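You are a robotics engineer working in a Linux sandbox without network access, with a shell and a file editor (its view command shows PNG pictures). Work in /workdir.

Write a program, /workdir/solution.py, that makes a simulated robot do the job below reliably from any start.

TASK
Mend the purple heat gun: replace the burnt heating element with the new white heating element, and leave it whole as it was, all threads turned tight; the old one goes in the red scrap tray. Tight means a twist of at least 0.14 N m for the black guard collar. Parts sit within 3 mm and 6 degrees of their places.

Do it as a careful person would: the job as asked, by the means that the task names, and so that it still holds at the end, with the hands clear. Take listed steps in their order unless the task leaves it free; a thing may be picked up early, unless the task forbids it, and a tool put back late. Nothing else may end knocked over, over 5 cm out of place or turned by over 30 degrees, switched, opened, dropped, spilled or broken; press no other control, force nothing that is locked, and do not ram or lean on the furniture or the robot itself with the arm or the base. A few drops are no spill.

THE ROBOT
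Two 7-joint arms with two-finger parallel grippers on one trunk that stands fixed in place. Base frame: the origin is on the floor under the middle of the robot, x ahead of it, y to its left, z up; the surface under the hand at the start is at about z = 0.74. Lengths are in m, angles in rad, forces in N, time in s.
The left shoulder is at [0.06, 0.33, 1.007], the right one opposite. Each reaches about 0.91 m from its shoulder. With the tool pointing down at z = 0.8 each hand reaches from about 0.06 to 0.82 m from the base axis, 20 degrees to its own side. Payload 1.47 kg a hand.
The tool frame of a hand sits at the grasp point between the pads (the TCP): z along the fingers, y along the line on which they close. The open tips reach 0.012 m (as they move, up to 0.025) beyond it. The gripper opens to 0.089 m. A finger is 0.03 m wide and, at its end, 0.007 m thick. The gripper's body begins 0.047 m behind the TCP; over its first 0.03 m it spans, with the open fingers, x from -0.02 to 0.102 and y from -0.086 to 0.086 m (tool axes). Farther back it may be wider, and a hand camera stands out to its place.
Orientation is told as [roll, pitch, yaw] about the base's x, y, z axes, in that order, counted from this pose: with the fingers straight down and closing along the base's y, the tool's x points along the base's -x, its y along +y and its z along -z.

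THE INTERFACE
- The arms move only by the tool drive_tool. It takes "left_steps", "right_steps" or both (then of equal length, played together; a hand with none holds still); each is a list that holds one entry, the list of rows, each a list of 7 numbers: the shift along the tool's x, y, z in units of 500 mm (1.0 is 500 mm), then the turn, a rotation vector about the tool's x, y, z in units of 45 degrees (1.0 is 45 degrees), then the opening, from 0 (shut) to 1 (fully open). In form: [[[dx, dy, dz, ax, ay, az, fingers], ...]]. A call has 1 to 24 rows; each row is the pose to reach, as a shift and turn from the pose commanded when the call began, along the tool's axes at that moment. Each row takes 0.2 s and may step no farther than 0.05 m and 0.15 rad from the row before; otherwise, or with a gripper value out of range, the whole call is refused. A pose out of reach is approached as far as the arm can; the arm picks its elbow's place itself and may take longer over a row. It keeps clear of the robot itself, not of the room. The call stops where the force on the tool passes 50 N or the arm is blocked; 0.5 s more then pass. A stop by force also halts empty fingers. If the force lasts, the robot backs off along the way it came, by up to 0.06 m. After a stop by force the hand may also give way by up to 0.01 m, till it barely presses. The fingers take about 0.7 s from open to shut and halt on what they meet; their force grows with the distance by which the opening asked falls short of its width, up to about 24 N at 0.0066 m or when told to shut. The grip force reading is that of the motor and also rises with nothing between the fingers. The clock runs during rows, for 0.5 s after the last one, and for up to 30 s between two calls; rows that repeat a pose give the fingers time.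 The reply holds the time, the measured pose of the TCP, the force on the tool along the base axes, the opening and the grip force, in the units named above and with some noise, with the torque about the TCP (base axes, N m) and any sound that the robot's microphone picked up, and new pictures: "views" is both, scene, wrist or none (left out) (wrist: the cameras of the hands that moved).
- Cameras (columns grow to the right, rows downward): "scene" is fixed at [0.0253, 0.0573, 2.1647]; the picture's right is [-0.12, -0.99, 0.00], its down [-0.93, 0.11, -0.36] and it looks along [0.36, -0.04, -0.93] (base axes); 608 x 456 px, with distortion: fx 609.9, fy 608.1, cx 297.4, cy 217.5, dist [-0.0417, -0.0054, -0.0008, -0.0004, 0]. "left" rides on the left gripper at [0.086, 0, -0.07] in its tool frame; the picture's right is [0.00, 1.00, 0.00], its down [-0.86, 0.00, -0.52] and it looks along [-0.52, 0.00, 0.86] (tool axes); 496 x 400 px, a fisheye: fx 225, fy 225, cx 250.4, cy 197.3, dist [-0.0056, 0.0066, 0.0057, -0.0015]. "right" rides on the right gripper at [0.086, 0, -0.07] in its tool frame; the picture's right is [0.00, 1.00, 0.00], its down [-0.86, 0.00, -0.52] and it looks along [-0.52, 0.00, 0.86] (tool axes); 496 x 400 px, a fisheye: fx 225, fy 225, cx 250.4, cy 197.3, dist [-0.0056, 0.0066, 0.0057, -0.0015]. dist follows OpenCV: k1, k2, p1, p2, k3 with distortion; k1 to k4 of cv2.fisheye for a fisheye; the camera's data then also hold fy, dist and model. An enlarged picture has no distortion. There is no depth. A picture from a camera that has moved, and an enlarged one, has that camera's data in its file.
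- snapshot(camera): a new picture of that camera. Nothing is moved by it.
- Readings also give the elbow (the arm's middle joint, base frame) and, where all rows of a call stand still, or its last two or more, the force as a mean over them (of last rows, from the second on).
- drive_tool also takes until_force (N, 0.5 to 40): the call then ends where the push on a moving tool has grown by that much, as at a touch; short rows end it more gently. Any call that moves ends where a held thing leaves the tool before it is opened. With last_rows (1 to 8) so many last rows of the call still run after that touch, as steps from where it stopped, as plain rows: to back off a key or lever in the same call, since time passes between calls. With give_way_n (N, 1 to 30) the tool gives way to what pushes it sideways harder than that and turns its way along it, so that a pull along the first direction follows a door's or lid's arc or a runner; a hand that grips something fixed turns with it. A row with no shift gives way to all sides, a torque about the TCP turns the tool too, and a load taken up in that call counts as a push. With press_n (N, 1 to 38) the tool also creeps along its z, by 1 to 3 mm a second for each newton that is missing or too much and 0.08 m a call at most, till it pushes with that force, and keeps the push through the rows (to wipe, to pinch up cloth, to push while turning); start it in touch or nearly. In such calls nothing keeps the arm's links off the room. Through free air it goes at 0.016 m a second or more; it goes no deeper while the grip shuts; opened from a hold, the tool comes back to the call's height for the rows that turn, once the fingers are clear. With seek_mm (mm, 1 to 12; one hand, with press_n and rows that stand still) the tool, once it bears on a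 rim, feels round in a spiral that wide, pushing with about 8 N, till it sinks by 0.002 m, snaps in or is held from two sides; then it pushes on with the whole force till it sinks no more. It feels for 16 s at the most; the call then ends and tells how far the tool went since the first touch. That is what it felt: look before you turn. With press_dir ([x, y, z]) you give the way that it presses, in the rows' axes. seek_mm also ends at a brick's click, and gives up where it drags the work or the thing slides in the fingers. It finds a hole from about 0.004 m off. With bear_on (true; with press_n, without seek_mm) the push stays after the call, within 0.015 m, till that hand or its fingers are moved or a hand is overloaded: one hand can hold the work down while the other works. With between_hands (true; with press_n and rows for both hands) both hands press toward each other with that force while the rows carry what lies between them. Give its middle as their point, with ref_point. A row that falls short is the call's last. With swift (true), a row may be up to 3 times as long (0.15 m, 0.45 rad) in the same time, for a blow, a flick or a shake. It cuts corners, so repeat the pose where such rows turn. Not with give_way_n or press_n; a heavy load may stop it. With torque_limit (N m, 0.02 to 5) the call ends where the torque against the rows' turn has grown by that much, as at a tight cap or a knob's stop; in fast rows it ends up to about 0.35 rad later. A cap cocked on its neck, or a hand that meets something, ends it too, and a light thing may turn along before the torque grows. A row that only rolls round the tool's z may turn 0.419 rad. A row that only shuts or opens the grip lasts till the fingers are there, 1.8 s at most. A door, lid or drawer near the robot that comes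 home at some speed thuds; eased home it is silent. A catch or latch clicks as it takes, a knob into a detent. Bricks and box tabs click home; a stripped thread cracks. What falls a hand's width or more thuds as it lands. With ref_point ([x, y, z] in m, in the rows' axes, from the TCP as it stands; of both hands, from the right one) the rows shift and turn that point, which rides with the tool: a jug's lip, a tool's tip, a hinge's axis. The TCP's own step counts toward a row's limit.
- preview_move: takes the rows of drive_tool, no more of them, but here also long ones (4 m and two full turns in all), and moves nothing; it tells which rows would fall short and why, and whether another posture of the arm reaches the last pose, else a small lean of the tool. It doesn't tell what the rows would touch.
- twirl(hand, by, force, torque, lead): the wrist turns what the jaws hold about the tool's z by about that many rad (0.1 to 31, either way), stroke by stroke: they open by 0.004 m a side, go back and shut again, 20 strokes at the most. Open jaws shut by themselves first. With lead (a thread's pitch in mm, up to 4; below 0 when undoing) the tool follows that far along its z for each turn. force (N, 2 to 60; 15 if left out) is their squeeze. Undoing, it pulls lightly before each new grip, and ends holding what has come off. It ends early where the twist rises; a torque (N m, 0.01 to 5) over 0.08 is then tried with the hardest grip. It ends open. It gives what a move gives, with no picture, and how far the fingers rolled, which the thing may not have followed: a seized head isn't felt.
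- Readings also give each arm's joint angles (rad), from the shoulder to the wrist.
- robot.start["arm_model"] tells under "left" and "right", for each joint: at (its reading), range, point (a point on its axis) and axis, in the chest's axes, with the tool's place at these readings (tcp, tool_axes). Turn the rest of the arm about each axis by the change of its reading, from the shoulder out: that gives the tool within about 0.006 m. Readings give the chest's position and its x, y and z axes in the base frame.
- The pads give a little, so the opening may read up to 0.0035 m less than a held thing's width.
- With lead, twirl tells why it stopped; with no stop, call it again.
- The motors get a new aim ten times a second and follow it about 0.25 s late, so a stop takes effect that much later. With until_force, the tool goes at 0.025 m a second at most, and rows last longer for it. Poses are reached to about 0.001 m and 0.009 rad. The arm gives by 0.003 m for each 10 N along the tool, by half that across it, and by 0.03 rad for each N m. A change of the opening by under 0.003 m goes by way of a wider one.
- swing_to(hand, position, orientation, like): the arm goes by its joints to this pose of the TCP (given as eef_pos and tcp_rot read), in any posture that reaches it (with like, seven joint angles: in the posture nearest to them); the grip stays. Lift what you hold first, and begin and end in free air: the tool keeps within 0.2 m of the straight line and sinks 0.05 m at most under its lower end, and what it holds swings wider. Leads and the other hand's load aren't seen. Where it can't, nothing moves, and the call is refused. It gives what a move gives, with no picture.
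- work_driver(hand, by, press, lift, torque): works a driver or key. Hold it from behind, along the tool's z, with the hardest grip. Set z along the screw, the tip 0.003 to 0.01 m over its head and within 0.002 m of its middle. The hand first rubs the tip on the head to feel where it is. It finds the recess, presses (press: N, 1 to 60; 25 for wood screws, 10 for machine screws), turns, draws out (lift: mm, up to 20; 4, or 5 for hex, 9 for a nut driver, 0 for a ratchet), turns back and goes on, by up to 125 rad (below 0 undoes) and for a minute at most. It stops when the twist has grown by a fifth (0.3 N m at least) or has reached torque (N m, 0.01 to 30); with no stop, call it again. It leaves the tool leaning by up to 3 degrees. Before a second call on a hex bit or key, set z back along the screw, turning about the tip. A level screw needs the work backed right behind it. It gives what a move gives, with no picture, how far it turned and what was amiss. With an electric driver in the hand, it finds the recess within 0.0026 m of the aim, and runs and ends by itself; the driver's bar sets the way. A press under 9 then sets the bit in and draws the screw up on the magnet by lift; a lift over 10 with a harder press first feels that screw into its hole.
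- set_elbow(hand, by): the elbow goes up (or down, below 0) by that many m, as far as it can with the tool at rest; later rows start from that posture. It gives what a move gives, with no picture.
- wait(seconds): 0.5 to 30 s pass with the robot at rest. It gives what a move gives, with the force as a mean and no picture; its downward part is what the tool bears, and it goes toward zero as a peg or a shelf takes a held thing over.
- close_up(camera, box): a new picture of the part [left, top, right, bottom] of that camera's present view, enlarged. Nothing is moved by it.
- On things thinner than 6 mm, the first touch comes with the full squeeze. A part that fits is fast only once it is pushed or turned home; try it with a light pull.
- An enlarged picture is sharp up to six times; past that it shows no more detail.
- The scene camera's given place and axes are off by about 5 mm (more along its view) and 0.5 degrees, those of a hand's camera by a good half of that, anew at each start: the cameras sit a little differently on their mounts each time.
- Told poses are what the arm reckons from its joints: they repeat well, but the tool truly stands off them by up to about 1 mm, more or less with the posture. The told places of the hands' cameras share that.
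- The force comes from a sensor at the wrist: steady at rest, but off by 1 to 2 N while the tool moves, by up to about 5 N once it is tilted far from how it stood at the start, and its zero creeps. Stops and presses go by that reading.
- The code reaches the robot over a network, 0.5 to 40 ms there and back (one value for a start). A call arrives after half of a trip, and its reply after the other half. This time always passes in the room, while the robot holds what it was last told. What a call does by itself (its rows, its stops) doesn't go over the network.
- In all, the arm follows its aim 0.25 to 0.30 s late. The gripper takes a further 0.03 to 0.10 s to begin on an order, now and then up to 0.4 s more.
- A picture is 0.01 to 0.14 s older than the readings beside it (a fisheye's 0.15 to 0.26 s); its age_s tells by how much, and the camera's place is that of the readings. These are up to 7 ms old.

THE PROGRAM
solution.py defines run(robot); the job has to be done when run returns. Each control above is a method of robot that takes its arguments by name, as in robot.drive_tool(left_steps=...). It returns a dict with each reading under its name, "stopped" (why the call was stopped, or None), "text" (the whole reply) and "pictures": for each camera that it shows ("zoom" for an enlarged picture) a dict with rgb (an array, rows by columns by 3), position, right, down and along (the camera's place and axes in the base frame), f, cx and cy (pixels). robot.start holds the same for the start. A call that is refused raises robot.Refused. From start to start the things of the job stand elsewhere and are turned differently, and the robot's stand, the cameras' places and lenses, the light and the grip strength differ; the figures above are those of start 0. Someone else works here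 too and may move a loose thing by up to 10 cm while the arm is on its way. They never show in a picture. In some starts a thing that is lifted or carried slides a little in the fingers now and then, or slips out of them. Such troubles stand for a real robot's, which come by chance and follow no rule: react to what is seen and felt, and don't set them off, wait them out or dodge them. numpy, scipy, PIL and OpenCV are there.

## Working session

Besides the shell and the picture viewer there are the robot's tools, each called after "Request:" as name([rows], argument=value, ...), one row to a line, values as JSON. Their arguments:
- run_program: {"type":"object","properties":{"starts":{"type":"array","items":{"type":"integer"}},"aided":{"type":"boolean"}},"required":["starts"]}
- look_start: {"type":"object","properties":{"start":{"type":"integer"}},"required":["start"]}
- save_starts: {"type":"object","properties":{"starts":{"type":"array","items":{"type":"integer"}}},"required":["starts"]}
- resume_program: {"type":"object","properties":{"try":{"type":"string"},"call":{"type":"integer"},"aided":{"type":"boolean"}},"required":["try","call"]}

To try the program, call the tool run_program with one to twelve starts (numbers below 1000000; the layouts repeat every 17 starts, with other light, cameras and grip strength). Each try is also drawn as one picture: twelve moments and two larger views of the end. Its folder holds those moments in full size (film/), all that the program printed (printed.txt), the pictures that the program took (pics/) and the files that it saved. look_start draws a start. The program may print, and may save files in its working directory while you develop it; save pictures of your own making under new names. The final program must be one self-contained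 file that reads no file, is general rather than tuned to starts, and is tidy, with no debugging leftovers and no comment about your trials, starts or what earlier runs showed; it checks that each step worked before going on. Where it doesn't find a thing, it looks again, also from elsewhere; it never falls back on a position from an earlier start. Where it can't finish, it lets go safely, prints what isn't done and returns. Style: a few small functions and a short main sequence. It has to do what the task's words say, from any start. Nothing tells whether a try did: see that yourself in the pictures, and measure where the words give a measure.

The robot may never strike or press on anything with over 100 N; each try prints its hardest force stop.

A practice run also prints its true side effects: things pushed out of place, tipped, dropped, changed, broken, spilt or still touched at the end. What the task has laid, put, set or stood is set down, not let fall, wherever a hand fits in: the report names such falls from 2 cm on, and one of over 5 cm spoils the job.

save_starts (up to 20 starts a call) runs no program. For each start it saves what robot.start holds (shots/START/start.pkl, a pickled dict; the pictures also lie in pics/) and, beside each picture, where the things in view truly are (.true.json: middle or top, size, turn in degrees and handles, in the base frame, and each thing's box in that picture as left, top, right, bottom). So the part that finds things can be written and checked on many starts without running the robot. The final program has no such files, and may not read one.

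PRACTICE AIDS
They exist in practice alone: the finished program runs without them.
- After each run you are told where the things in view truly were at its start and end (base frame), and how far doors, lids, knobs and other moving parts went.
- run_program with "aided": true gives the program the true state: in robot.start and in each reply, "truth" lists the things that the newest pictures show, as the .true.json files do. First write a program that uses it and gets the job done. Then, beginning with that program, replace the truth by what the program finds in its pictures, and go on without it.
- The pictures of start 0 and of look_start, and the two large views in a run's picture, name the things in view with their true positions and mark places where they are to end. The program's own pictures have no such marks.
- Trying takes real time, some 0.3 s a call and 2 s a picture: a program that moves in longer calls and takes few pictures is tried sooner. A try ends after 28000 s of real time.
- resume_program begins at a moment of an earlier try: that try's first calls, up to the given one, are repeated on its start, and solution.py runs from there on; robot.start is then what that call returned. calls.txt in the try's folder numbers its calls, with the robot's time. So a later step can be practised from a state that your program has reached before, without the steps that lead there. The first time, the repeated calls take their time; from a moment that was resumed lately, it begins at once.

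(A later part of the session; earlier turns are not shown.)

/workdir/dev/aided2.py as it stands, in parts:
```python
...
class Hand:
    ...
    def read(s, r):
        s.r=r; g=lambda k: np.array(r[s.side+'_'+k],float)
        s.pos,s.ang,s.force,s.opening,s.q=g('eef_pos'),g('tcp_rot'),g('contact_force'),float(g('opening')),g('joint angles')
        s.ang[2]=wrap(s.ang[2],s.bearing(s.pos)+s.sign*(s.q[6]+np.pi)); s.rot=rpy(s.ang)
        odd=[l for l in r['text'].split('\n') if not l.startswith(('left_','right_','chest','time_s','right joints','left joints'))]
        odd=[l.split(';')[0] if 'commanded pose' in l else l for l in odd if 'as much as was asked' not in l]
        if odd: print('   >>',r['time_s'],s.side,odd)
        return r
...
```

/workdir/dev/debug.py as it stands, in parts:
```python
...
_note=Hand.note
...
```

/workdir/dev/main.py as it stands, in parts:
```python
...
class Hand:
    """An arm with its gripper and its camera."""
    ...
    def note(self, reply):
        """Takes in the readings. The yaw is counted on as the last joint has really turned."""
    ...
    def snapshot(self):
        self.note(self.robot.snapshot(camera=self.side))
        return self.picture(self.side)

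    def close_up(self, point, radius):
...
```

```bash
cd /workdir; ls; ls dev; cat dev/mk.sh; wc -l dev/main.py dev/debug.py; cat dev/main.py
```

```text
__pycache__
dev
pics
runs
shots
solution.py
start0
a.png
aided.py
aided2.py
cal.pkl
debug.py
e1.py
e2.py
e3.py
e4.py
e5.py
k2.py
kin.py
lib0.py
m0.png
m1.png
m1.py
m2.png
main.py
mk.sh
mont.py
pm.py
t1.py
t2.py
t3.py
t4.py
t5.py
t6.py
tv.py
util.py
vis.py
#!/bin/bash
cd /workdir; cat dev/main.py dev/debug.py $@ > solution.py; python -c "import solution"
  757 dev/main.py
   50 dev/debug.py
  807 total
"""Mends the purple heat gun: collar and tube off, elements swapped, tube and collar back on.

Parts are found by fitting their outlines to enlarged pictures of the hand cameras. A pose is a
centre and a frame, whose z is the part's axis and whose y runs through an element's two pins.
A hand's attitude is the frame of its roll, pitch and yaw: upright with the fingers down.
"""
from collections import namedtuple

import cv2
import numpy as np
from scipy.spatial.transform import Rotation

UP = np.array([0.0, 0.0, 1.0])
TOOL_AXES = np.diag([-1.0, 1.0, -1.0])
UPRIGHT = np.eye(3)
LYING = Rotation.from_euler('y', -90, degrees=True).as_matrix()
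SLANT = np.pi / 4
FULL_OPENING = 0.0888
TABLE = 0.74
TRAY_FLOOR = TABLE + 0.004
SOCKET_TOP = TABLE + 0.130
CLEAR = TABLE + 0.245            # a hand at this height carries any part over the gun
HIGH = TABLE + 0.36              # a hand at this height may swing freely

Pose = namedtuple('Pose', 'centre frame')


class Trouble(Exception):
    """A step did not work out."""


def heading(angle):
    return np.array([np.cos(angle), np.sin(angle), 0.0])


def wrap(angle, middle=0.0):
    return (angle - middle + np.pi) % (2 * np.pi) - np.pi + middle


def frame_of(angles):
    return Rotation.from_euler('xyz', angles).as_matrix()


def at_height(point, z):
    return np.array([point[0], point[1], z])


def apart(a, b):
    return np.linalg.norm((a - b)[:2])


# ---------------------------------------------------------------- the parts

def arc(radius, height, start=-2.0, end=2.0, count=40, y=0.0, face=0):
    """Points of a circle round the axis (mm), in quarter turns from the side facing the camera.
    With face 1 or -1 they show only from above or from below."""
    return [(y, radius, height, start + (k + 0.5) / count * (end - start), 0, face)
            for k in range(count)]


def flanks(radius, low, high, count, y=0.0):
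    """Points of a cylinder's two contour lines (mm)."""
    return [(y, radius, h, side, 1, 0) for side in (-1, 1) for h in np.linspace(low, high, count)]


def outline(*pieces):
    return np.array(sum(pieces, [])) * [1e-3, 1e-3, 1e-3, 1, 1, 1]


def pin(y):
    return (flanks(1.75, -28.5, -22.5, 5, y) + arc(1.75, -19.3, -0.7, 0.7, 5, y, -1)
            + arc(0.6, -30.5, -0.6, 0.6, 6, y, 1) + arc(0.7, -30.5, 1.4, 2.6, 6, y, -1))


class Part:
    """A round part: its outline, its measures, and where it was last seen."""

    def __init__(self, name, edges, blur, width, length, seat, grip):
        self.name, self.edges, self.blur = name, edges, blur
        self.width, self.length = width, length
        self.seat = seat         # height of its centre in the whole gun
        self.grip = grip         # height of the grasp point over its centre
        self.pose = None


ELEMENT_EDGES = outline(
    *[arc(13, 4 * ring + h, -0.65, 0.65, 6) for ring in range(8) for h in (-7.25, -6.05)],
    pin(-6.5), pin(6.5), flanks(13, -18.5, 27, 12),
    arc(13, -19.3, -0.9, 0.9, 12), arc(13, -19.3, 1.1, 2.9, 8, face=-1),
    arc(11.4, 30.8, -0.9, 0.9, 10), arc(11.4, 30.8, 1.1, 2.9, 12, face=1))
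TUBE_EDGES = outline(
    arc(15, 33, count=48), arc(16.5, 33, count=32), flanks(16.5, -12, 28, 8),
    arc(20.5, -31, -1, 1, 12))
COLLAR_EDGES = outline(
    arc(26.7, -15, -0.9, 0.9, 24), arc(25.5, -3.5, -0.8, 0.8, 16), arc(25.8, 10.8, -0.8, 0.8, 12),
    arc(22, 15, count=48), arc(16.9, 15))
SOCKET_EDGES = outline(
    arc(14.3, 0, count=48), arc(14.2, -3, -0.9, 0.9, 20), arc(20.6, -3.8, 1, 3, 24),
    arc(2, 0, count=16, y=-6.5), arc(2, 0, count=16, y=6.5))


# ---------------------------------------------------------------- seeing

def project(picture, points):
    v = (points - picture['position']) @ picture['axes'].T
    if picture.get('model') == 'fisheye':
        radius = np.hypot(v[..., 0], v[..., 1]) + 1e-9
        gain = np.arctan2(radius, v[..., 2]) / radius
    else:
        gain = 1 / np.maximum(v[..., 2], 1e-3)
    return picture['f'] * gain[..., None] * v[..., :2] + [picture['cx'], picture['cy']]


def sample(image, pixels):
    return cv2.remap(image, pixels.astype(np.float32), None, cv2.INTER_LINEAR)


def edge_field(picture, blur):
    """Cosine and sine of twice the direction of the edges, weighted by their local prominence."""
    image = cv2.GaussianBlur(picture['rgb'].astype(np.float32), (0, 0), 0.9)
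    gradient = cv2.Scharr(image, -1, 1, 0) + 1j * cv2.Scharr(image, -1, 0, 1)
    twice, power = -(gradient ** 2).sum(2), (abs(gradient) ** 2).sum(2)
    around = cv2.GaussianBlur(power, (0, 0), 1.3 * blur + 1.5) + 6 * np.median(power) + 1
    return cv2.GaussianBlur(np.dstack([twice.real, twice.imag]), (0, 0), blur) / around[..., None]


def drawn(picture, edges, centres, frames):
    """Where an outline's points show for each pose, their slopes, and which of them show."""
    y, radius, height, quarters, lengthwise, face = edges.T
    eye = np.einsum('nji,nj->in', frames, picture['position'] - centres)[..., None]
    graze = np.arccos(np.minimum(1, radius / np.hypot(eye[0], eye[1] - y)))
    angle = np.arctan2(eye[1] - y, eye[0]) + quarters * np.where(lengthwise, graze, np.pi / 2)
    cos, sin = np.cos(angle), np.sin(angle)
    points = np.stack([radius * cos, y + radius * sin, height + 0 * cos], -1)
    along = np.stack([(lengthwise - 1) * sin, (1 - lengthwise) * cos, lengthwise + 0 * cos], -1)
    here, next_to = (project(picture, centres[:, None] + p @ frames.transpose(0, 2, 1))
                     for p in (points, points + 1e-4 * along))
    step = next_to - here
    return here, np.arctan2(step[..., 1], step[..., 0]), face * (eye[2] - height) >= 0


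def agreement(picture, field, edges, centres, frames):
    pixels, slope, shows = drawn(picture, edges, centres, frames)
    found = sample(field, pixels)
    alike = found[..., 0] * np.cos(2 * slope) + found[..., 1] * np.sin(2 * slope)
    return (alike * shows).sum(1) / shows.sum(1)


def fit(picture, part, guess, span, mesh=2.5, starts=3):
    """The best poses of a part as (score, pose), best first. Span is how far it may be from the
    guess along the guess's x, y, z (mm) and round them (degrees). Starts from a grid."""
    unit = np.array([1e-3] * 3 + [np.pi / 180] * 3)
    span, step = span * unit, np.array([mesh] * 3 + [3 * mesh] * 2 + [30]) * unit
    pixels_per_mm = picture['f'] / np.linalg.norm(guess.centre - picture['position']) / 1000
    fields = [edge_field(picture, max(0.7, blur * pixels_per_mm))
              for blur in np.geomspace(0.4 * mesh, part.blur, 4)]

    def poses(q):
        return (guess.centre + q[:, :3] @ guess.frame.T,
                guess.frame @ Rotation.from_euler('XYZ', q[:, 3:]).as_matrix())

    def ranked(q, field, edges):
        scores = [agreement(picture, field, edges, *poses(batch))
                  for batch in np.array_split(q, len(q) // 2000 + 1)]
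        return q[np.argsort(-np.concatenate(scores))]

    ticks = [np.arange(-(s // d), s // d + 1) * d for s, d in zip(span, step)]
    grid = ranked(np.stack(np.meshgrid(*ticks), -1).reshape(-1, 6), fields[0], part.edges[::5])
    random, found = np.random.default_rng(0), []
    while len(grid) and len(found) < starts:
        q, spread = grid[0], np.diag(np.minimum(span, step)) ** 2
        grid = grid[(abs(grid - q) / step).max(1) > 1.5]
        for level in range(16):
            tries = np.clip(random.multivariate_normal(q, spread, 300), -span, span)
            best = ranked(tries, fields[level // 4], part.edges)[:30]
            q, spread = best.mean(0), 0.3 * spread + 1.2 * np.cov(best.T)
        centres, frames = poses(q[None])
        score = agreement(picture, fields[-1], part.edges, centres, frames)[0]
        found.append((score, Pose(centres[0], frames[0])))
    return sorted(found, key=lambda item: -item[0])


def is_purple(red, green, blue):
    return (blue > 1.35 * green + 5) & (red > 1.1 * green)


def is_red(red, green, blue):
    return (red > 2.2 * green + 10) & (red > 2.2 * blue + 10) & (green < 1.35 * blue + 5)


def patch(picture, coloured, z):
    """Area and middle of the largest patch of a colour, seen on the plane at height z."""
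    cell = 0.004
    x, y = np.meshgrid(np.arange(0.2, 0.9, cell), np.arange(-0.7, 0.7, cell))
    points = np.stack([x, y, np.full_like(x, z)], -1)
    colours = sample(cv2.GaussianBlur(picture['rgb'], (0, 0), 1), project(picture, points))
    mask = coloured(*colours.astype(float).transpose(2, 0, 1)).astype(np.uint8)
    count, labels = cv2.connectedComponents(cv2.dilate(mask, np.ones((5, 5), np.uint8)))
    if count < 2:
        return 0.0, None
    inside = points[(labels == np.bincount(labels[mask > 0]).argmax()) & (mask > 0)]
    middle = cv2.minAreaRect(inside[:, :2].astype(np.float32))[0]
    return len(inside) * cell ** 2, at_height(middle, z)


# ---------------------------------------------------------------- one hand

class Hand:
    """An arm with its gripper and its camera."""

    def __init__(self, robot, side):
        self.robot, self.side = robot, side
        self.sign = 1 if side == 'left' else -1
        self.shoulder = np.array([0.06, 0.33 * self.sign, 1.007])
        self.part = None         # what it holds
        self.hold = None         # the pose of that in the hand's attitude
        self.camera_error = np.zeros(6)
        self.note(robot.snapshot(camera=side))
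        self.grip = self.opening
        self.mount = self.picture(side)
        self.mount['position'] = (self.mount['position'] - self.pos) @ self.frame
        self.mount['axes'] = self.mount['axes'] @ self.frame

    def note(self, reply):
        """Takes in the readings. The yaw is counted on as the last joint has really turned."""
        self.reply = reply
        self.pos, self.angles, self.joints = (
            np.array(reply[f'{self.side}_{key}'], float)
            for key in ('eef_pos', 'tcp_rot', 'joint angles'))
        self.opening = reply[f'{self.side}_opening']
        self.angles[2] = wrap(self.angles[2], self.yaw_at(self.pos, self.joints[6] + np.pi))
        self.frame = frame_of(self.angles)
        return reply['stopped'] or ''

    def yaw_at(self, point, turned=0.6):
        """The yaw at a point, turned so far from where the camera is toward the shoulder."""
        x, y, _ = point - self.shoulder
        return np.arctan2(y, x) + self.sign * turned

    def drawn_in(self, point, reach, z):
        """The point at height z, drawn in to within a reach of the shoulder."""
        share = min(1, reach / apart(point, self.shoulder))
        return at_height(self.shoulder + share * (point - self.shoulder), z)

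    def go(self, pos=None, angles=None, step=0.03, rest=1, **options):
        """Moves in a straight line, and returns whether a force stopped it."""
        pos = self.pos if pos is None else pos
        angles = np.array(self.angles if angles is None else angles, float)
        if abs(wrap(angles[2] - self.angles[2])) < 0.3:
            angles[2] = wrap(angles[2], self.angles[2])
        else:
            angles[2] = wrap(angles[2], self.yaw_at(pos, np.pi - 0.35))
        count = int(max(np.linalg.norm(pos - self.pos) / step,
                        np.linalg.norm(angles - self.angles) / 0.12)) + 1
        way = [(self.pos + share * (pos - self.pos), self.angles + share * (angles - self.angles))
               for share in np.minimum(1, np.arange(1, count + rest + 1) / count)]
        for first in range(0, len(way), 24):
            rows = [self.row(*pose) for pose in way[first:first + 24]]
            stopped = self.note(self.robot.drive_tool(**{f'{self.side}_steps': [rows]}, **options))
            self.check_hold()
            if stopped and 'until_force' in options:
                return True
            if stopped:
                raise Trouble(f'the {self.side} hand was stopped: {stopped}')
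        if np.linalg.norm(pos - self.pos) > 0.006 or abs(wrap(angles - self.angles)).max() > 0.06:
            raise Trouble(f'the {self.side} hand does not reach {pos.round(3)}')
        return False

    def row(self, pos, angles):
        shift = (pos - self.pos) @ self.frame @ TOOL_AXES
        turn = Rotation.from_matrix(self.frame.T @ frame_of(angles)).as_rotvec() @ TOOL_AXES
        return [*map(float, shift / 0.5), *map(float, turn / (np.pi / 4)),
                float(min(1, self.grip / FULL_OPENING))]

    def settle(self, pos, angles):
        for _ in range(3):
            self.go(pos, angles, step=0.015)
            if apart(pos, self.pos) < 0.0004:
                break

    def touch(self, depth, force=2.5):
        """Sinks slowly, and returns whether it met something."""
        return self.go(self.pos - depth * UP, step=0.002, rest=0, until_force=force)

    def rise(self):
        if self.pos[2] < CLEAR - 0.005:
            self.go(at_height(self.pos, min(CLEAR, self.pos[2] + 0.04)), step=0.01, rest=0)
            self.go(self.drawn_in(self.pos, 0.665, CLEAR), rest=0)

    def swing(self, pos, angles):
        """Goes up, swings over with the elbow high, and comes down to a pose."""
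        self.rise()
        self.go(self.drawn_in(self.pos, 0.45, HIGH), step=0.045, rest=0)
        bearing = self.yaw_at(pos, 0)
        like = [-self.sign * bearing, 0, 0, 1.7, 0, 1.5,
                wrap(self.sign * (angles[2] - bearing) - np.pi, -0.35)]
        self.note(self.robot.swing_to(
            hand=self.side, position=self.drawn_in(pos, 0.45, HIGH).tolist(),
            orientation=[float(wrap(a)) for a in angles], like=[float(a) for a in like]))
        self.check_hold()
        self.go(self.drawn_in(pos, 0.665, max(CLEAR, pos[2])), angles, step=0.045)
        if pos[2] < CLEAR:
            self.lower(pos, angles)

    def lower(self, pos, angles=None):
        """Comes down to a pose through what should be free air."""
        if self.go(pos, angles, step=0.01, until_force=7):
            raise Trouble(f'something is in the way of the {self.side} hand')

    def home(self):
        spot = np.array([0.32, 0.42 * self.sign, HIGH])
        if np.linalg.norm(self.pos - spot) > 0.02:
            self.swing(spot, [0, 0, self.yaw_at(spot)])

    def fingers(self, opening):
        self.grip = opening
        self.go()

    def grasp(self, part):
        self.fingers(0)
        if abs(self.opening - part.width) > 0.004:
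            self.fingers(part.width + 0.018)
            raise Trouble(f'the fingers missed the {part.name}')
        self.take_up(part)

    def take_up(self, part):
        self.part, self.grip = part, 0
        self.hold = Pose((part.pose.centre - self.pos) @ self.frame, self.frame.T @ part.pose.frame)
< truncated lines 372-471 >
...    """Finds the tray and the gun's nozzle, and calibrates both cameras on the nozzle."""
        self.tray = self.find_colour('tray', is_red, TABLE + 0.02)
        self.gun = self.find_colour('heat gun', is_purple, TABLE + 0.07)
        hand = self.nearest(self.gun)
        for shift in ((-0.09, 0.03), (-0.05, -0.06), (-0.15, 0.1)):
            spot = hand.drawn_in(self.gun + [*shift, 0], 0.56, HIGH)
            hand.swing(spot, [0, 0, hand.yaw_at(spot, 0.4)])
            if hand.see(self.tube, self.seated(self.tube), [110, 110, 4, 0, 0, 0], mesh=4, starts=6):
                break
        else:
            raise Trouble('the nozzle is not to be seen')
        self.gun = self.tube.pose.centre
        for hand in sorted(self.hands, key=lambda hand: -apart(self.gun, hand.shoulder)):
            self.calibrate(self.use(hand))

    def calibrate(self, hand):
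        """The nozzle stands still: what it seems to move from view to view is the camera's error."""
        rim = at_height(self.gun, self.tube.seat + 0.033)
        views = [(rim + 0.02 * heading(yaw) + 0.1 * UP, [0, -SLANT, yaw * hand.sign])
                 for yaw in (0, 0.6, -0.5)]
        if apart(rim, hand.shoulder) < 0.665:
            views += [(rim + 0.045 * UP, [0, 0, hand.yaw_at(rim, turned)])
                      for turned in (0.6, 2.2, 3.8)]
        hand.camera_error = np.zeros(6)
        hand.swing(*views[0])
        terms = [np.diag([0, 0, 0.8] + [0.13] * 3 + [0.08] * 3)]
        values = [terms[0][:, 2] * rim[2]]
        for view in views:
            hand.go(*view, rest=2)
            if hand.see(self.tube, self.seated(self.tube), [12, 12, 12, 0, 0, 0]):
                seen = self.tube.pose.centre + 0.033 * UP
                ray = seen - hand.pos - hand.frame @ hand.mount['position']
                terms.append(np.hstack([UPRIGHT, -hand.frame, np.cross(UPRIGHT, ray) @ hand.frame]))
                values.append(seen)
        if len(values) < 4:
            raise Trouble('the nozzle does not show from close by')
        solved = np.linalg.lstsq(np.vstack(terms), np.concatenate(values), rcond=None)[0]
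        self.gun, hand.camera_error = solved[:3], solved[3:]

    def search(self, part):
        """Looks over the table for a loose part, beginning where it was last."""
        last = part.pose.centre if part.pose else self.gun + [-0.1, 0.08, 0]
        tiles = [np.array([self.gun[0] + x, y, 0]) for x in (-0.14, 0.08)
                 for y in (-0.36, -0.12, 0.12, 0.36)]
        tiles = [last] + sorted(tiles, key=lambda tile: apart(tile, last))
        for turned in (0.6, 2.6):
            for tile in tiles:
                hand = self.nearest(tile)
                spot = hand.drawn_in(tile, 0.61, CLEAR + 0.04)
                hand.swing(spot, [0, 0, hand.yaw_at(spot, turned)])
                picture = hand.close_up(at_height(tile, TABLE), 0.17)
                if part.edges is ELEMENT_EDGES:
                    rest = Pose(at_height(tile, TABLE + 0.013), LYING), [0, 150, 150, 185, 0, 0]
                else:
                    rest = (Pose(at_height(tile, TABLE + part.length / 2), UPRIGHT),
                            [150, 150, 0, 0, 0, 0])
                score, pose = fit(picture, part, *rest, mesh=5, starts=10)[0]
                if score > 0.62:
                    part.pose = pose
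                    return
        raise Trouble(f'the {part.name} is not to be seen')

    def confirm(self, hand, part):
        """Takes a close look at a part on the table, and returns whether it is still there."""
        if part.edges is not ELEMENT_EDGES:
            return hand.see(part, part.pose, [10, 10, 2, 0, 0, 0])
        guess = Pose(at_height(part.pose.centre, TABLE + 0.013), lying(pins_yaw(part.pose)))
        return hand.see(part, guess, [2, 10, 14, 16, 0, 95], starts=8)

    def hover(self, part, approach):
        """Brings a hand over a part on the table, wherever it has got to."""
        for _ in range(4):
            hand, pos, angles = approach(part)
            hand.fingers(part.width + 0.018)
            hand.swing(pos + 0.055 * UP, angles)
            if self.confirm(hand, part):
                return approach(part)
            self.search(part)
        raise Trouble(f'the {part.name} does not stay put')

    def from_above(self, part):
        """The hand and its pose for taking a part from above, its camera clear of the gun."""
        centre = part.pose.centre
        if part.edges is not ELEMENT_EDGES:
            hand = self.nearest(self.gun)
            return hand, centre + part.grip * UP, [0, 0, hand.yaw_at(centre)]
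        yaw = max(pins_yaw(part.pose) + np.array([0, np.pi]), key=lambda yaw: min(
            0.16, apart(centre - 0.09 * heading(yaw), self.gun)) + 0.05 * np.cos(yaw))
        pos = at_height(centre + 0.005 * part.pose.frame[:, 2], TABLE + 0.027)
        return self.nearest(centre), pos, [0, 0, yaw]

    def aslant(self, part):
        """The hand and its pose for taking a lying element by its head, so that it can be stood up."""
        pos = at_height(part.pose.centre + 0.024 * part.pose.frame[:, 2], TABLE + 0.0316)
        return self.use(self.right), pos, [0, SLANT, pins_yaw(part.pose)]

    def pick(self, part):
        hand, pos, angles = self.hover(part, self.from_above)
        hand.settle(pos + 0.04 * UP, angles)
        hand.lower(pos)
        hand.grasp(part)
        return hand

    def set_down(self, hand, goal):
        """Puts the held part down at a pose close by, by touch, and lets go without rolling it."""
        hand.measure_hold()
        pos, angles = hand.pose_for(goal)
        hand.go(pos + 0.03 * UP, angles)
        hand.lower(pos + 0.008 * UP)
        if not hand.touch(0.025):
            raise Trouble(f'there is nothing to set the {hand.part.name} on')
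        part = hand.part
        hand.release(0.0035 if part.edges is ELEMENT_EDGES else 0.018)
        hand.go(rest=4)
        hand.go(hand.pos + 0.016 * UP, step=0.003, rest=0)
        hand.go(hand.pos + 0.04 * UP)

    def ready(self):
        """Whether the new element lies before the gun, pins to the left and about level."""
        pose = self.new.pose
        return (apart(pose.centre, self.stage()) < 0.04 and abs(pins_roll(pose)) < 0.5
                and abs(wrap(pins_yaw(pose) - np.pi / 2)) < 0.4)

    def stage(self):
        return np.array([self.gun[0] - 0.17, 0.0, TABLE + 0.013])

    def lay_out_new(self):
        if self.new.pose is None:
            self.search(self.new)
        for _ in range(4):
            if self.ready():
                return
            hand = self.pick(self.new)
            goal = Pose(self.stage(), lying(np.pi / 2) @ frame_of([0, 0, pins_roll(self.new.pose)]))
            hand.hold = Pose(hand.hold.centre, hand.frame.T @ lying(pins_yaw(self.new.pose))
                             @ frame_of([0, 0, pins_roll(self.new.pose)]))
            pos, angles = hand.pose_for(goal)
            hand.swing(pos + 0.05 * UP, angles)
            self.set_down(hand, goal)
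            if not self.confirm(hand, self.new):
                self.search(self.new)
        raise Trouble('the white element does not lie ready')

    def over_gun(self):
        hand = self.nearest(self.gun)
        hand.swing(at_height(self.gun, CLEAR), [0, 0, hand.yaw_at(self.gun)])
        return hand

    def on_gun(self, hand, part, above=0.0):
        """Looks whether a part sits on the gun, and takes the gun's place from it."""
        if not hand.see(part, self.seated(part, above), [6, 6, 9, 0, 0, 0]):
            return False
        self.gun = part.pose.centre
        return True

    def take_off(self, part, side_room):
        """Lifts the collar or the tube off the gun and stands it on the table."""
        hand = self.over_gun()
        hand.fingers(part.width + 0.02)
        if not self.on_gun(hand, self.tube):
            raise Trouble('the tube is not on the gun')
        angles = [0, 0, hand.yaw_at(self.gun)]
        part.pose = self.seated(part)
        hand.settle(at_height(self.gun, CLEAR - 0.03), angles)
        hand.lower(at_height(self.gun, part.seat + part.grip))
        if part is self.collar:
            if 'come off' not in self.twirl(hand, by=-20, force=24, torque=1.0, lead=-3):
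                raise Trouble('the collar does not come off')
            part.pose = Pose(hand.pos - (part.grip + 0.001) * UP, hand.frame)
            hand.take_up(part)
        else:
            hand.grasp(part)
        hand.go(at_height(hand.pos, CLEAR), step=0.01)
        hand.go(angles=angles)
        spot = np.array([self.gun[0] - 0.17, side_room * hand.sign, TABLE + part.length / 2])
        angles = [0, 0, hand.yaw_at(spot)]
        hand.go(at_height(spot, CLEAR), angles, rest=0)
        hand.go(spot + (part.grip + 0.04) * UP)
        self.set_down(hand, Pose(spot, facing(hand)))

    def twirl(self, hand, **how):
        for _ in range(3):
            stopped = hand.note(self.robot.twirl(hand=hand.side, **how))
            hand.grip = hand.opening
            if stopped:
                break
        return stopped

    def scrap_old(self):
        hand, angles = self.use(self.right), [0, -SLANT, 0]
        hand.fingers(0.045)
        hand.swing(at_height(self.gun, CLEAR), angles)
        if not self.on_gun(hand, self.old):
            raise Trouble('the burnt element is not in the gun')
        back = hand.frame[:, 2]
        pos = at_height(self.gun, self.old.seat + self.old.grip) + 0.018 * back
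        hand.settle(pos + 0.04 * back, angles)
        hand.lower(pos)
        hand.grasp(self.old)
        hand.go(hand.pos + 0.02 * UP, step=0.004)
        self.lay_in_tray(hand, [0, SLANT, -np.pi / 2])

    def lay_in_tray(self, hand, angles):
        hand.rise()
        for _ in range(3):
            hand.go(at_height(self.tray + [0, -0.04, 0], CLEAR - 0.03), angles)
            area, middle = patch(hand.snapshot(), is_red, TABLE + 0.02)
            moved, self.tray = area < 0.003 or apart(middle, self.tray) > 0.02, middle
            if not moved:
                break
        goal = Pose(at_height(self.tray, TRAY_FLOOR + 0.015), hand.held_pose().frame)
        hand.go(hand.pose_for(goal)[0] + 0.06 * UP)
        self.set_down(hand, goal)

    def insert(self, hand, goal, entry):
        """Lowers the held part to its seat. Where it lands on an edge it is tried a little aside."""
        ticks = np.arange(-3, 4) * 0.0007
        offsets = sorted((np.array([x, y, 0]) for x in ticks for y in ticks), key=np.linalg.norm)
        for count in (9, 21, 37):
            hand.measure_hold()
            pos, angles = hand.pose_for(goal)
            hand.settle(pos + (entry + 0.003) * UP, angles)
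            left = offsets[:count]
            while left:
                hand.touch(hand.pos[2] - pos[2] + 0.004, 3.5)
                if hand.pos[2] < pos[2] + 0.002:
                    return
                left = [o for o in left[1:] if apart(pos + o, hand.pos) > 0.0003]
                hand.go(hand.pos + 0.0025 * UP, rest=0)
                if left:
                    hand.go(at_height(pos + left[0], hand.pos[2]), angles)
            hand.go(at_height(hand.pos, pos[2] + entry + 0.02), step=0.01)
        raise Trouble(f'the {hand.part.name} does not go in')

    def plug_in_new(self):
        self.lay_out_new()
        hand, pos, angles = self.hover(self.new, self.aslant)
        hand.settle(pos + 0.02 * UP, angles)
        hand.lower(pos)
        hand.touch(0.01)
        hand.go(hand.pos + 0.001 * UP)
        hand.grasp(self.new)
        hand.go(hand.pos + 0.03 * UP, step=0.01)
        hand.see(self.new, hand.held_pose(), [4, 4, 4, 4, 4, 35], starts=5)
        hand.take_up(self.new)
        hand.rise()
        hand.go(at_height(self.gun, CLEAR), [0, -SLANT, 0])
        frame = hand.held_pose().frame
        yaw = wrap(2 * np.arctan2(-frame[0, 1], frame[1, 1])) / 2
        hand.go(at_height(self.gun + 0.015 * heading(-yaw), CLEAR - 0.025), [0, -SLANT, -yaw], rest=2)
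        if not hand.see(self.socket, self.seated(self.socket), [6, 6, 3, 0, 0, 20]):
            raise Trouble('the socket does not show')
        self.gun = self.socket.pose.centre
        holes = self.socket.pose.frame
        if holes[:, 1] @ hand.held_pose().frame[:, 1] < 0:
            holes = holes @ frame_of([0, 0, np.pi])
        goal = Pose(self.gun + 0.0195 * UP, holes)
        hand.go(hand.pose_for(goal)[0] + 0.03 * UP)
        self.insert(hand, goal, 0.011)
        hand.touch(0.01, 10)
        hand.release(0.02)
        hand.go(hand.pos + 0.06 * hand.frame[:, 2])

    def put_on(self, part, onto, above):
        """Fetches the tube or the collar and lowers it over what stands on the gun."""
        hand = self.over_gun()
        if not self.on_gun(hand, onto) or abs(self.gun[2] - onto.seat) > 0.0025:
            raise Trouble(f'the {onto.name} is not in its seat')
        centre = self.gun + (part.seat - onto.seat + above) * UP
        self.pick(part)
        hand.rise()
        hand.go(at_height(self.gun, CLEAR), [0, 0, hand.yaw_at(self.gun)])
        self.insert(hand, Pose(centre, facing(hand)), 0.06)
        return hand

    def refit_tube(self):
        hand = self.put_on(self.tube, self.new, 0)
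        hand.release(0.018)
        hand.rise()

    def refit_collar(self):
        hand = self.put_on(self.collar, self.tube, 0.006)
        hand.part = None
        stopped = self.twirl(hand, by=20, force=20, torque=0.3, lead=3)
        hand.fingers(0.072)
        hand.rise()
        if 'twist' not in stopped:
            raise Trouble('the collar does not get tight')


def lying(yaw):
    """The frame of a lying part whose lower end points along a yaw."""
    return frame_of([0, 0, yaw]) @ LYING


def pins_yaw(pose):
    return np.arctan2(-pose.frame[1, 2], -pose.frame[0, 2])


def pins_roll(pose):
    """How far a lying element's pins are from level."""
    return wrap(2 * np.arctan2(-pose.frame[2, 1], pose.frame[2, 0])) / 2


def facing(hand):
    """The upright frame nearest to that of the held part."""
    frame = hand.held_pose().frame
    return frame_of([0, 0, np.arctan2(frame[1, 0] - frame[0, 1], frame[0, 0] + frame[1, 1])])


def run(robot):
    bench = Bench(robot)
    steps = [
        ('find the heat gun', bench.survey),
        ('lay out the white element', bench.lay_out_new),
        ('unscrew the collar', lambda: bench.take_off(bench.collar, 0.14)),
        ('take off the tube', lambda: bench.take_off(bench.tube, 0.24)),
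        ('put the burnt element in the tray', bench.scrap_old),
        ('plug in the white element', bench.plug_in_new),
        ('put the tube back', bench.refit_tube),
        ('screw the collar tight', bench.refit_collar),
    ]
    for number, (_, step) in enumerate(steps):
        try:
            step()
        except (Trouble, robot.Refused) as trouble:
            print(f'Gave up: {trouble}. Not done:', '; '.join(name for name, _ in steps[number:]))
            return
    for hand in bench.hands:
        hand.home()
```

```bash
cd /workdir; cat dev/debug.py; ls runs; ls runs/011*/
```

```text
# ======== debug
import pickle as _pk, time as _time, traceback as _tb, sys as _sys
np.set_printoptions(suppress=True, precision=3, linewidth=170)
_N=[0]; _LAST={}
_KEY={'collar':'black','tube':'steel','burnt element':'burnt','white element':'white'}
def _who(n=2):
    return '<'.join(f.name for f in _tb.extract_stack()[::-1][2:] if f.filename==__file__ and not f.name.startswith(('_','<')) and f.name not in ('run','go','note'))[:48]
_note=Hand.note
def _n(s,r):
    out=_note(s,r)
    odd=[l.split('; the commanded')[0][:150] for l in r['text'].split('\n') if not l.startswith(('left_','right_','chest','time_s','right joints','left joints','taken')) and 'as much as was asked' not in l and 'pictures' not in l]
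    if odd and not r.get('pictures'): print('   >>',r['time_s'],s.side,odd,_who())
    if r.get('truth'): _LAST['truth']=r['truth']
    _LAST['hand']=s
    return out
Hand.note=_n
_fit=fit
def fit(picture,part,guess,span,**kw):
    t=_time.time(); out=_fit(picture,part,guess,span,**kw); h=_LAST['hand']; _N[0]+=1; score,pose=out[0]
    T=[x for x in h.reply.get('truth') or [] if x['name'].startswith(_KEY.get(part.name,'?')) and 'centre' in x]
    err='err %s tilt %s yaw %s'%(((pose.centre-T[0]['centre'])@h.frame*1000).round(1),T[0]['tilt'],T[0]['yaw']) if T else ''
    d=Rotation.from_matrix(guess.frame.T@pose.frame).as_euler('XYZ',degrees=True).round(1)
    print('%03d t%.0f %s %s %.2f %s d%s %s %s | %s'%(_N[0],h.reply['time_s'],h.side[0],part.name[:6],score,pose.centre.round(4),((pose.centre-guess.centre)@guess.frame*1000).round(1),d,err,_who()))
    _pk.dump(dict(picture,tag=part.name,side=h.side,pos=h.pos,rot=h.frame@TOOL_AXES,truth=h.reply.get('truth') or [],guess=tuple(guess),span=span,kw=kw,out=[(s,tuple(p)) for s,p in out],edges=part.edges,who=_who()),open('%03d_%s.pkl'%(_N[0],part.name.split()[0]),'wb'))
    return out
_patch=patch
def patch(picture,coloured,z):
    a,m=_patch(picture,coloured,z); print('   patch',coloured.__name__,round(a,4),m); return a,m
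_touch=Hand.touch
def _t(s,depth,force=2.5):
    o=_touch(s,depth,force); print('   touch',o,s.side[0],s.pos.round(4).tolist(),_who()); return o
Hand.touch=_t
_swing=Hand.swing
def _s(s,pos,angles):
    t=s.reply['time_s']; j=s.joints.copy()
    try: _swing(s,pos,angles)
    finally: print('   swing',s.side[0],pos.round(3),np.round(angles,2),'%.0fs'%(s.reply['time_s']-t),'j3 was %.1f'%j[2],s.joints.round(1),_who())
Hand.swing=_s
_pf=Hand.pose_for
def _p(s,goal):
    p,a=_pf(s,goal); print('   aim',p.round(4).tolist(),a.round(3)); return p,a
Hand.pose_for=_p
_init=Trouble.__init__
def _i(s,*a): _init(s,*a); print('TROUBLE',a,_who())
Trouble.__init__=_i
_cal=Bench.calibrate
def _c(s,h): _cal(s,h); print('   cal',h.side,s.gun.round(4),(h.camera_error[:3]*1000).round(1),np.degrees(h.camera_error[3:]).round(2))
Bench.calibrate=_c
002_start0
003_start0
004_start0
005_start0
006_start0
007_start0
008_start11
008_start3
008_start7
009_start11
009_start3
009_start7
010_start7
011_start7
calls.txt
film
film.png
pics
printed.txt
solution.py
```

```bash
cd /workdir; sed -n 368,475p dev/main.py
```

```text
        """Looks for a part about a guessed pose, and returns whether it is there."""
        picture = self.close_up(guess.centre, 0.036 + max(span[:3]) / 1000)
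        score, pose = fit(picture, part, guess, span, **options)[0]
        if score > 0.6:
            part.pose = pose
        return score > 0.6

    def measure_hold(self):
        """Looks how the part lies between the fingers by now."""
        spin = 8 if self.part.edges is ELEMENT_EDGES else 0
        for span in ([6, 6, 8, 8, 8, spin], [18, 18, 24, 30, 30, spin]):
            if self.see(self.part, self.held_pose(), span, mesh=span[0] / 3):
                return self.take_up(self.part)
        raise Trouble(f'the {self.part.name} does not show between the fingers')

    def pose_for(self, goal):
        """The hand's position and angles that bring the held part to a pose."""
        frame = goal.frame @ self.hold.frame.T
        return goal.centre - frame @ self.hold.centre, Rotation.from_matrix(frame).as_euler('xyz')


# ---------------------------------------------------------------- the job

class Bench:
    """The two hands, the parts, and the steps of the repair."""

    def __init__(self, robot):
        self.robot = robot
        self.hands = self.left, self.right = Hand(robot, 'left'), Hand(robot, 'right')
        self.collar = Part('collar', COLLAR_EDGES, 0.35, 0.051, 0.030, SOCKET_TOP, 0.020)
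        self.tube = Part('tube', TUBE_EDGES, 0.15, 0.0325, 0.066, SOCKET_TOP + 0.029, 0.016)
        self.old, self.new = (
            Part(name, ELEMENT_EDGES, 0.15, 0.026, 0.061, SOCKET_TOP + 0.0195, 0.016)
            for name in ('burnt element', 'white element'))
        self.socket = Part('socket', SOCKET_EDGES, 0.15, 0.029, 0.003, SOCKET_TOP, 0)
        self.gun = self.tray = None

    def use(self, hand):
        """Sends the other hand out of the way."""
        (self.left if hand is self.right else self.right).home()
        return hand

    def nearest(self, point):
        return self.use(min(self.hands, key=lambda hand: apart(point, hand.shoulder)))

    def seated(self, part, above=0.0):
        return Pose(at_height(self.gun, part.seat + above), UPRIGHT)

    def find_colour(self, name, coloured, z):
        for lookout in (None, (0.36, 0.15), (0.45, 0.35), (0.3, 0.3)):
            for hand in self.hands if lookout else ():
                spot = np.array([lookout[0], lookout[1] * hand.sign, HIGH])
                hand.swing(spot, [0, 0, 0.3 * hand.sign])
            area, middle = max((patch(hand.snapshot(), coloured, z) for hand in self.hands),
                               key=lambda found: found[0])
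            if area > 0.003:
                return middle
        raise Trouble(f'the {name} is not to be seen')

    def survey(self):
        """Finds the tray and the gun's nozzle, and calibrates both cameras on the nozzle."""
        self.tray = self.find_colour('tray', is_red, TABLE + 0.02)
        self.gun = self.find_colour('heat gun', is_purple, TABLE + 0.07)
        hand = self.nearest(self.gun)
        for shift in ((-0.09, 0.03), (-0.05, -0.06), (-0.15, 0.1)):
            spot = hand.drawn_in(self.gun + [*shift, 0], 0.56, HIGH)
            hand.swing(spot, [0, 0, hand.yaw_at(spot, 0.4)])
            if hand.see(self.tube, self.seated(self.tube), [110, 110, 4, 0, 0, 0], mesh=4, starts=6):
                break
        else:
            raise Trouble('the nozzle is not to be seen')
        self.gun = self.tube.pose.centre
        for hand in sorted(self.hands, key=lambda hand: -apart(self.gun, hand.shoulder)):
            self.calibrate(self.use(hand))

    def calibrate(self, hand):
        """The nozzle stands still: what it seems to move from view to view is the camera's error."""
        rim = at_height(self.gun, self.tube.seat + 0.033)
        views = [(rim + 0.02 * heading(yaw) + 0.1 * UP, [0, -SLANT, yaw * hand.sign])
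                 for yaw in (0, 0.6, -0.5)]
        if apart(rim, hand.shoulder) < 0.665:
            views += [(rim + 0.045 * UP, [0, 0, hand.yaw_at(rim, turned)])
                      for turned in (0.6, 2.2, 3.8)]
        hand.camera_error = np.zeros(6)
        hand.swing(*views[0])
        terms = [np.diag([0, 0, 0.8] + [0.13] * 3 + [0.08] * 3)]
        values = [terms[0][:, 2] * rim[2]]
        for view in views:
            hand.go(*view, rest=2)
            if hand.see(self.tube, self.seated(self.tube), [12, 12, 12, 0, 0, 0]):
                seen = self.tube.pose.centre + 0.033 * UP
                ray = seen - hand.pos - hand.frame @ hand.mount['position']
                terms.append(np.hstack([UPRIGHT, -hand.frame, np.cross(UPRIGHT, ray) @ hand.frame]))
                values.append(seen)
        if len(values) < 4:
            raise Trouble('the nozzle does not show from close by')
        solved = np.linalg.lstsq(np.vstack(terms), np.concatenate(values), rcond=None)[0]
        self.gun, hand.camera_error = solved[:3], solved[3:]

    def search(self, part):
        """Looks over the table for a loose part, beginning where it was last."""
        last = part.pose.centre if part.pose else self.gun + [-0.1, 0.08, 0]
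        tiles = [np.array([self.gun[0] + x, y, 0]) for x in (-0.14, 0.08)
                 for y in (-0.36, -0.12, 0.12, 0.36)]
        tiles = [last] + sorted(tiles, key=lambda tile: apart(tile, last))
        for turned in (0.6, 2.6):
            for tile in tiles:
                hand = self.nearest(tile)
```

Request:
run_program(starts=[7], aided=true)

```text
start 7: the program crashed; ended at 0 s after 1 calls; force stops 0; side effects: none; picture: runs/012_start7/film.png
truly, at the start (base frame, m): steel nozzle tube middle [0.595, -0.03, 0.899], turned -90.0 degrees; white heating element middle [0.671, 0.193, 0.753], turned 47.0 degrees; black guard collar middle [0.595, -0.03, 0.87], turned -90.0 degrees; burnt heating element middle [0.595, -0.03, 0.89], turned -90.0 degrees; red scrap tray top [0.585, -0.325, 0.744], turned -90.0 degrees; spares block middle [0.585, 0.18, 0.749], turned -90.0 degrees; purple heat gun middle [0.595, -0.087, 0.81], turned -90.0 degrees
truly, at the end (base frame, m): steel nozzle tube middle [0.595, -0.03, 0.899], turned -90.0 degrees; white heating element middle [0.671, 0.193, 0.753], turned 47.0 degrees; black guard collar middle [0.595, -0.03, 0.87], turned -90.0 degrees; burnt heating element middle [0.595, -0.03, 0.89], turned -90.0 degrees; red scrap tray top [0.585, -0.325, 0.744], turned -90.0 degrees; spares block middle [0.585, 0.18, 0.749], turned -90.0 degrees; purple heat gun middle [0.595, -0.087, 0.81], turned -90.0 degrees
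Traceback (most recent call last):
  File "solution.py", line 739, in run
    bench = Bench(robot)
  File "solution.py", line 396, in __init__
    self.hands = self.left, self.right = Hand(robot, 'left'), Hand(robot, 'right')
                                         ~~~~^^^^^^^^^^^^^^^
  File "solution.py", line 218, in __init__
    self.note(robot.snapshot(camera=side))
    ~~~~~~~~~^^^^^^^^^^^^^^^^^^^^^^^^^^^^^
  File "solution.py", line 769, in _n
    out=_note(s,r)
  File "solution.py", line 227, in note
    self.pos, self.angles, self.joints = (
    ^^^^^^^^^^^^^^^^^^^^^^^^^^^^^^^^^^
  File "solution.py", line 228, in <genexpr>
    np.array(reply[f'{self.side}_{key}'], float)
             ~~~~~^^^^^^^^^^^^^^^^^^^^^^
KeyError: 'left_eef_pos'
```

```bash
cd /workdir; sed -n 318,370p dev/main.py; cat runs/012_start7/calls.txt; grep -n "snapshot\|close_up" dev/aided2.py dev/lib0.py | head -20
```

```text
    def grasp(self, part):
        self.fingers(0)
        if abs(self.opening - part.width) > 0.004:
            self.fingers(part.width + 0.018)
            raise Trouble(f'the fingers missed the {part.name}')
        self.take_up(part)

    def take_up(self, part):
        self.part, self.grip = part, 0
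        self.hold = Pose((part.pose.centre - self.pos) @ self.frame, self.frame.T @ part.pose.frame)

    def held_pose(self):
        return Pose(self.pos + self.frame @ self.hold.centre, self.frame @ self.hold.frame)

    def check_hold(self):
        if self.part:
            self.part.pose = self.held_pose()
            if self.opening < self.part.width - 0.006:
                name, self.part = self.part.name, None
                raise Trouble(f'the {name} slipped out of the fingers')

    def release(self, gap):
        width, self.part = self.part.width, None
        self.fingers(width + gap)

    def picture(self, key):
        """A picture of the last reply, with the camera's place put right."""
        picture = dict(self.reply['pictures'][key])
        shift, turn = self.camera_error.reshape(2, 3) @ self.frame.T
        picture['position'] = np.array(picture['position']) + shift
        picture['axes'] = Rotation.from_rotvec(turn).apply(
            [picture['right'], picture['down'], picture['along']])
        return picture

    def snapshot(self):
        self.note(self.robot.snapshot(camera=self.side))
        return self.picture(self.side)

    def close_up(self, point, radius):
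        point = (point - self.pos) @ self.frame
        half = max(42, self.mount['f'] * radius / np.linalg.norm(point - self.mount['position']))
        size = np.array(self.mount['rgb'].shape[1::-1])
        half = min(half, size.min() / 2)
        middle = np.clip(project(self.mount, point), half, size - half)
        box = [int(edge) for edge in (*(middle - half), *(middle + half))]
        self.note(self.robot.close_up(camera=self.side, box=box))
        return self.picture('zoom')

    def see(self, part, guess, span, **options):
        """Looks for a part about a guessed pose, and returns whether it is there."""
        picture = self.close_up(guess.centre, 0.036 + max(span[:3]) / 1000)
        score, pose = fit(picture, part, guess, span, **options)[0]
1 0.0 s snapshot
dev/aided2.py:55:        if P is None: r=s.robot.snapshot(camera=s.side); pic=r['pictures'][s.side]
dev/aided2.py:59:            r=s.robot.close_up(camera=s.side,box=[int(max(0,u-h)),int(max(0,w-h)),int(min(496,u+h)),int(min(400,w+h))]); pic=r['pictures']['zoom']
dev/aided2.py:65:            for t in (s.robot.snapshot(camera=cam)['truth'] if cam else truth):
dev/aided2.py:73:            print('LOST',name); s.robot.wait(seconds=10); s.see(name); s.robot.snapshot(camera='scene'); raise Lost
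dev/lib0.py:56:    r=A.robot.snapshot(camera=A.side); pic=r['pictures'][A.side]
dev/lib0.py:58:    return A.robot.close_up(camera=A.side,box=[int(max(0,u-half)),int(max(0,v-half)),int(min(496,u+half)),int(min(400,v+half))])
```

```bash
cd /workdir; python - <<'E'
import re
s=open('dev/main.py').read()
s=s.replace("""        self.note(robot.snapshot(camera=side))
        self.grip = self.opening
        self.mount = self.picture(side)
""","""        self.note(robot.wait(seconds=0.5))
        self.grip = self.opening
        self.mount = self.snapshot()
""")
s=s.replace('''    def picture(self, key):
        """A picture of the last reply, with the camera's place put right."""
        picture = dict(self.reply['pictures'][key])
''','''    def corrected(self, picture):
        """The picture, with the camera's place put right."""
        picture = dict(picture)
''')
s=s.replace("""        self.note(self.robot.snapshot(camera=self.side))
        return self.picture(self.side)
""","""        return self.corrected(self.robot.snapshot(camera=self.side)['pictures'][self.side])
""")
s=s.replace("""        self.note(self.robot.close_up(camera=self.side, box=box))
        return self.picture('zoom')
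""","""        return self.corrected(self.robot.close_up(camera=self.side, box=box)['pictures']['zoom'])
""")
s=s.replace("        self.reply = reply\n","")
open('dev/main.py','w').write(s)
d=open('dev/debug.py').read()
d=d.replace("    out=_note(s,r)\n","    out=_note(s,r); s.reply=r\n")
d=d.replace("    if r.get('truth'): _LAST['truth']=r['truth']\n","")
d=d.replace("h.reply.get('truth') or []","_LAST.get('truth') or []")
d=d.replace("_fit=fit\n","""class _R:
    def __init__(s,r): s._r=r
    def __getattr__(s,k):
        a=getattr(s._r,k)
        if k in ('snapshot','close_up'):
            def f(**kw):
                r=a(**kw); _LAST['truth']=r.get('truth'); _LAST['hand']=_LAST[kw['camera']]; return r
            return f
        return a
_hi=Hand.__init__
def _h(s,robot,side): _LAST[side]=s; _hi(s,_R(robot),side)
Hand.__init__=_h
_fit=fit
""")
open('dev/debug.py','w').write(d)
E
dev/mk.sh
```

```text
(no output)
```

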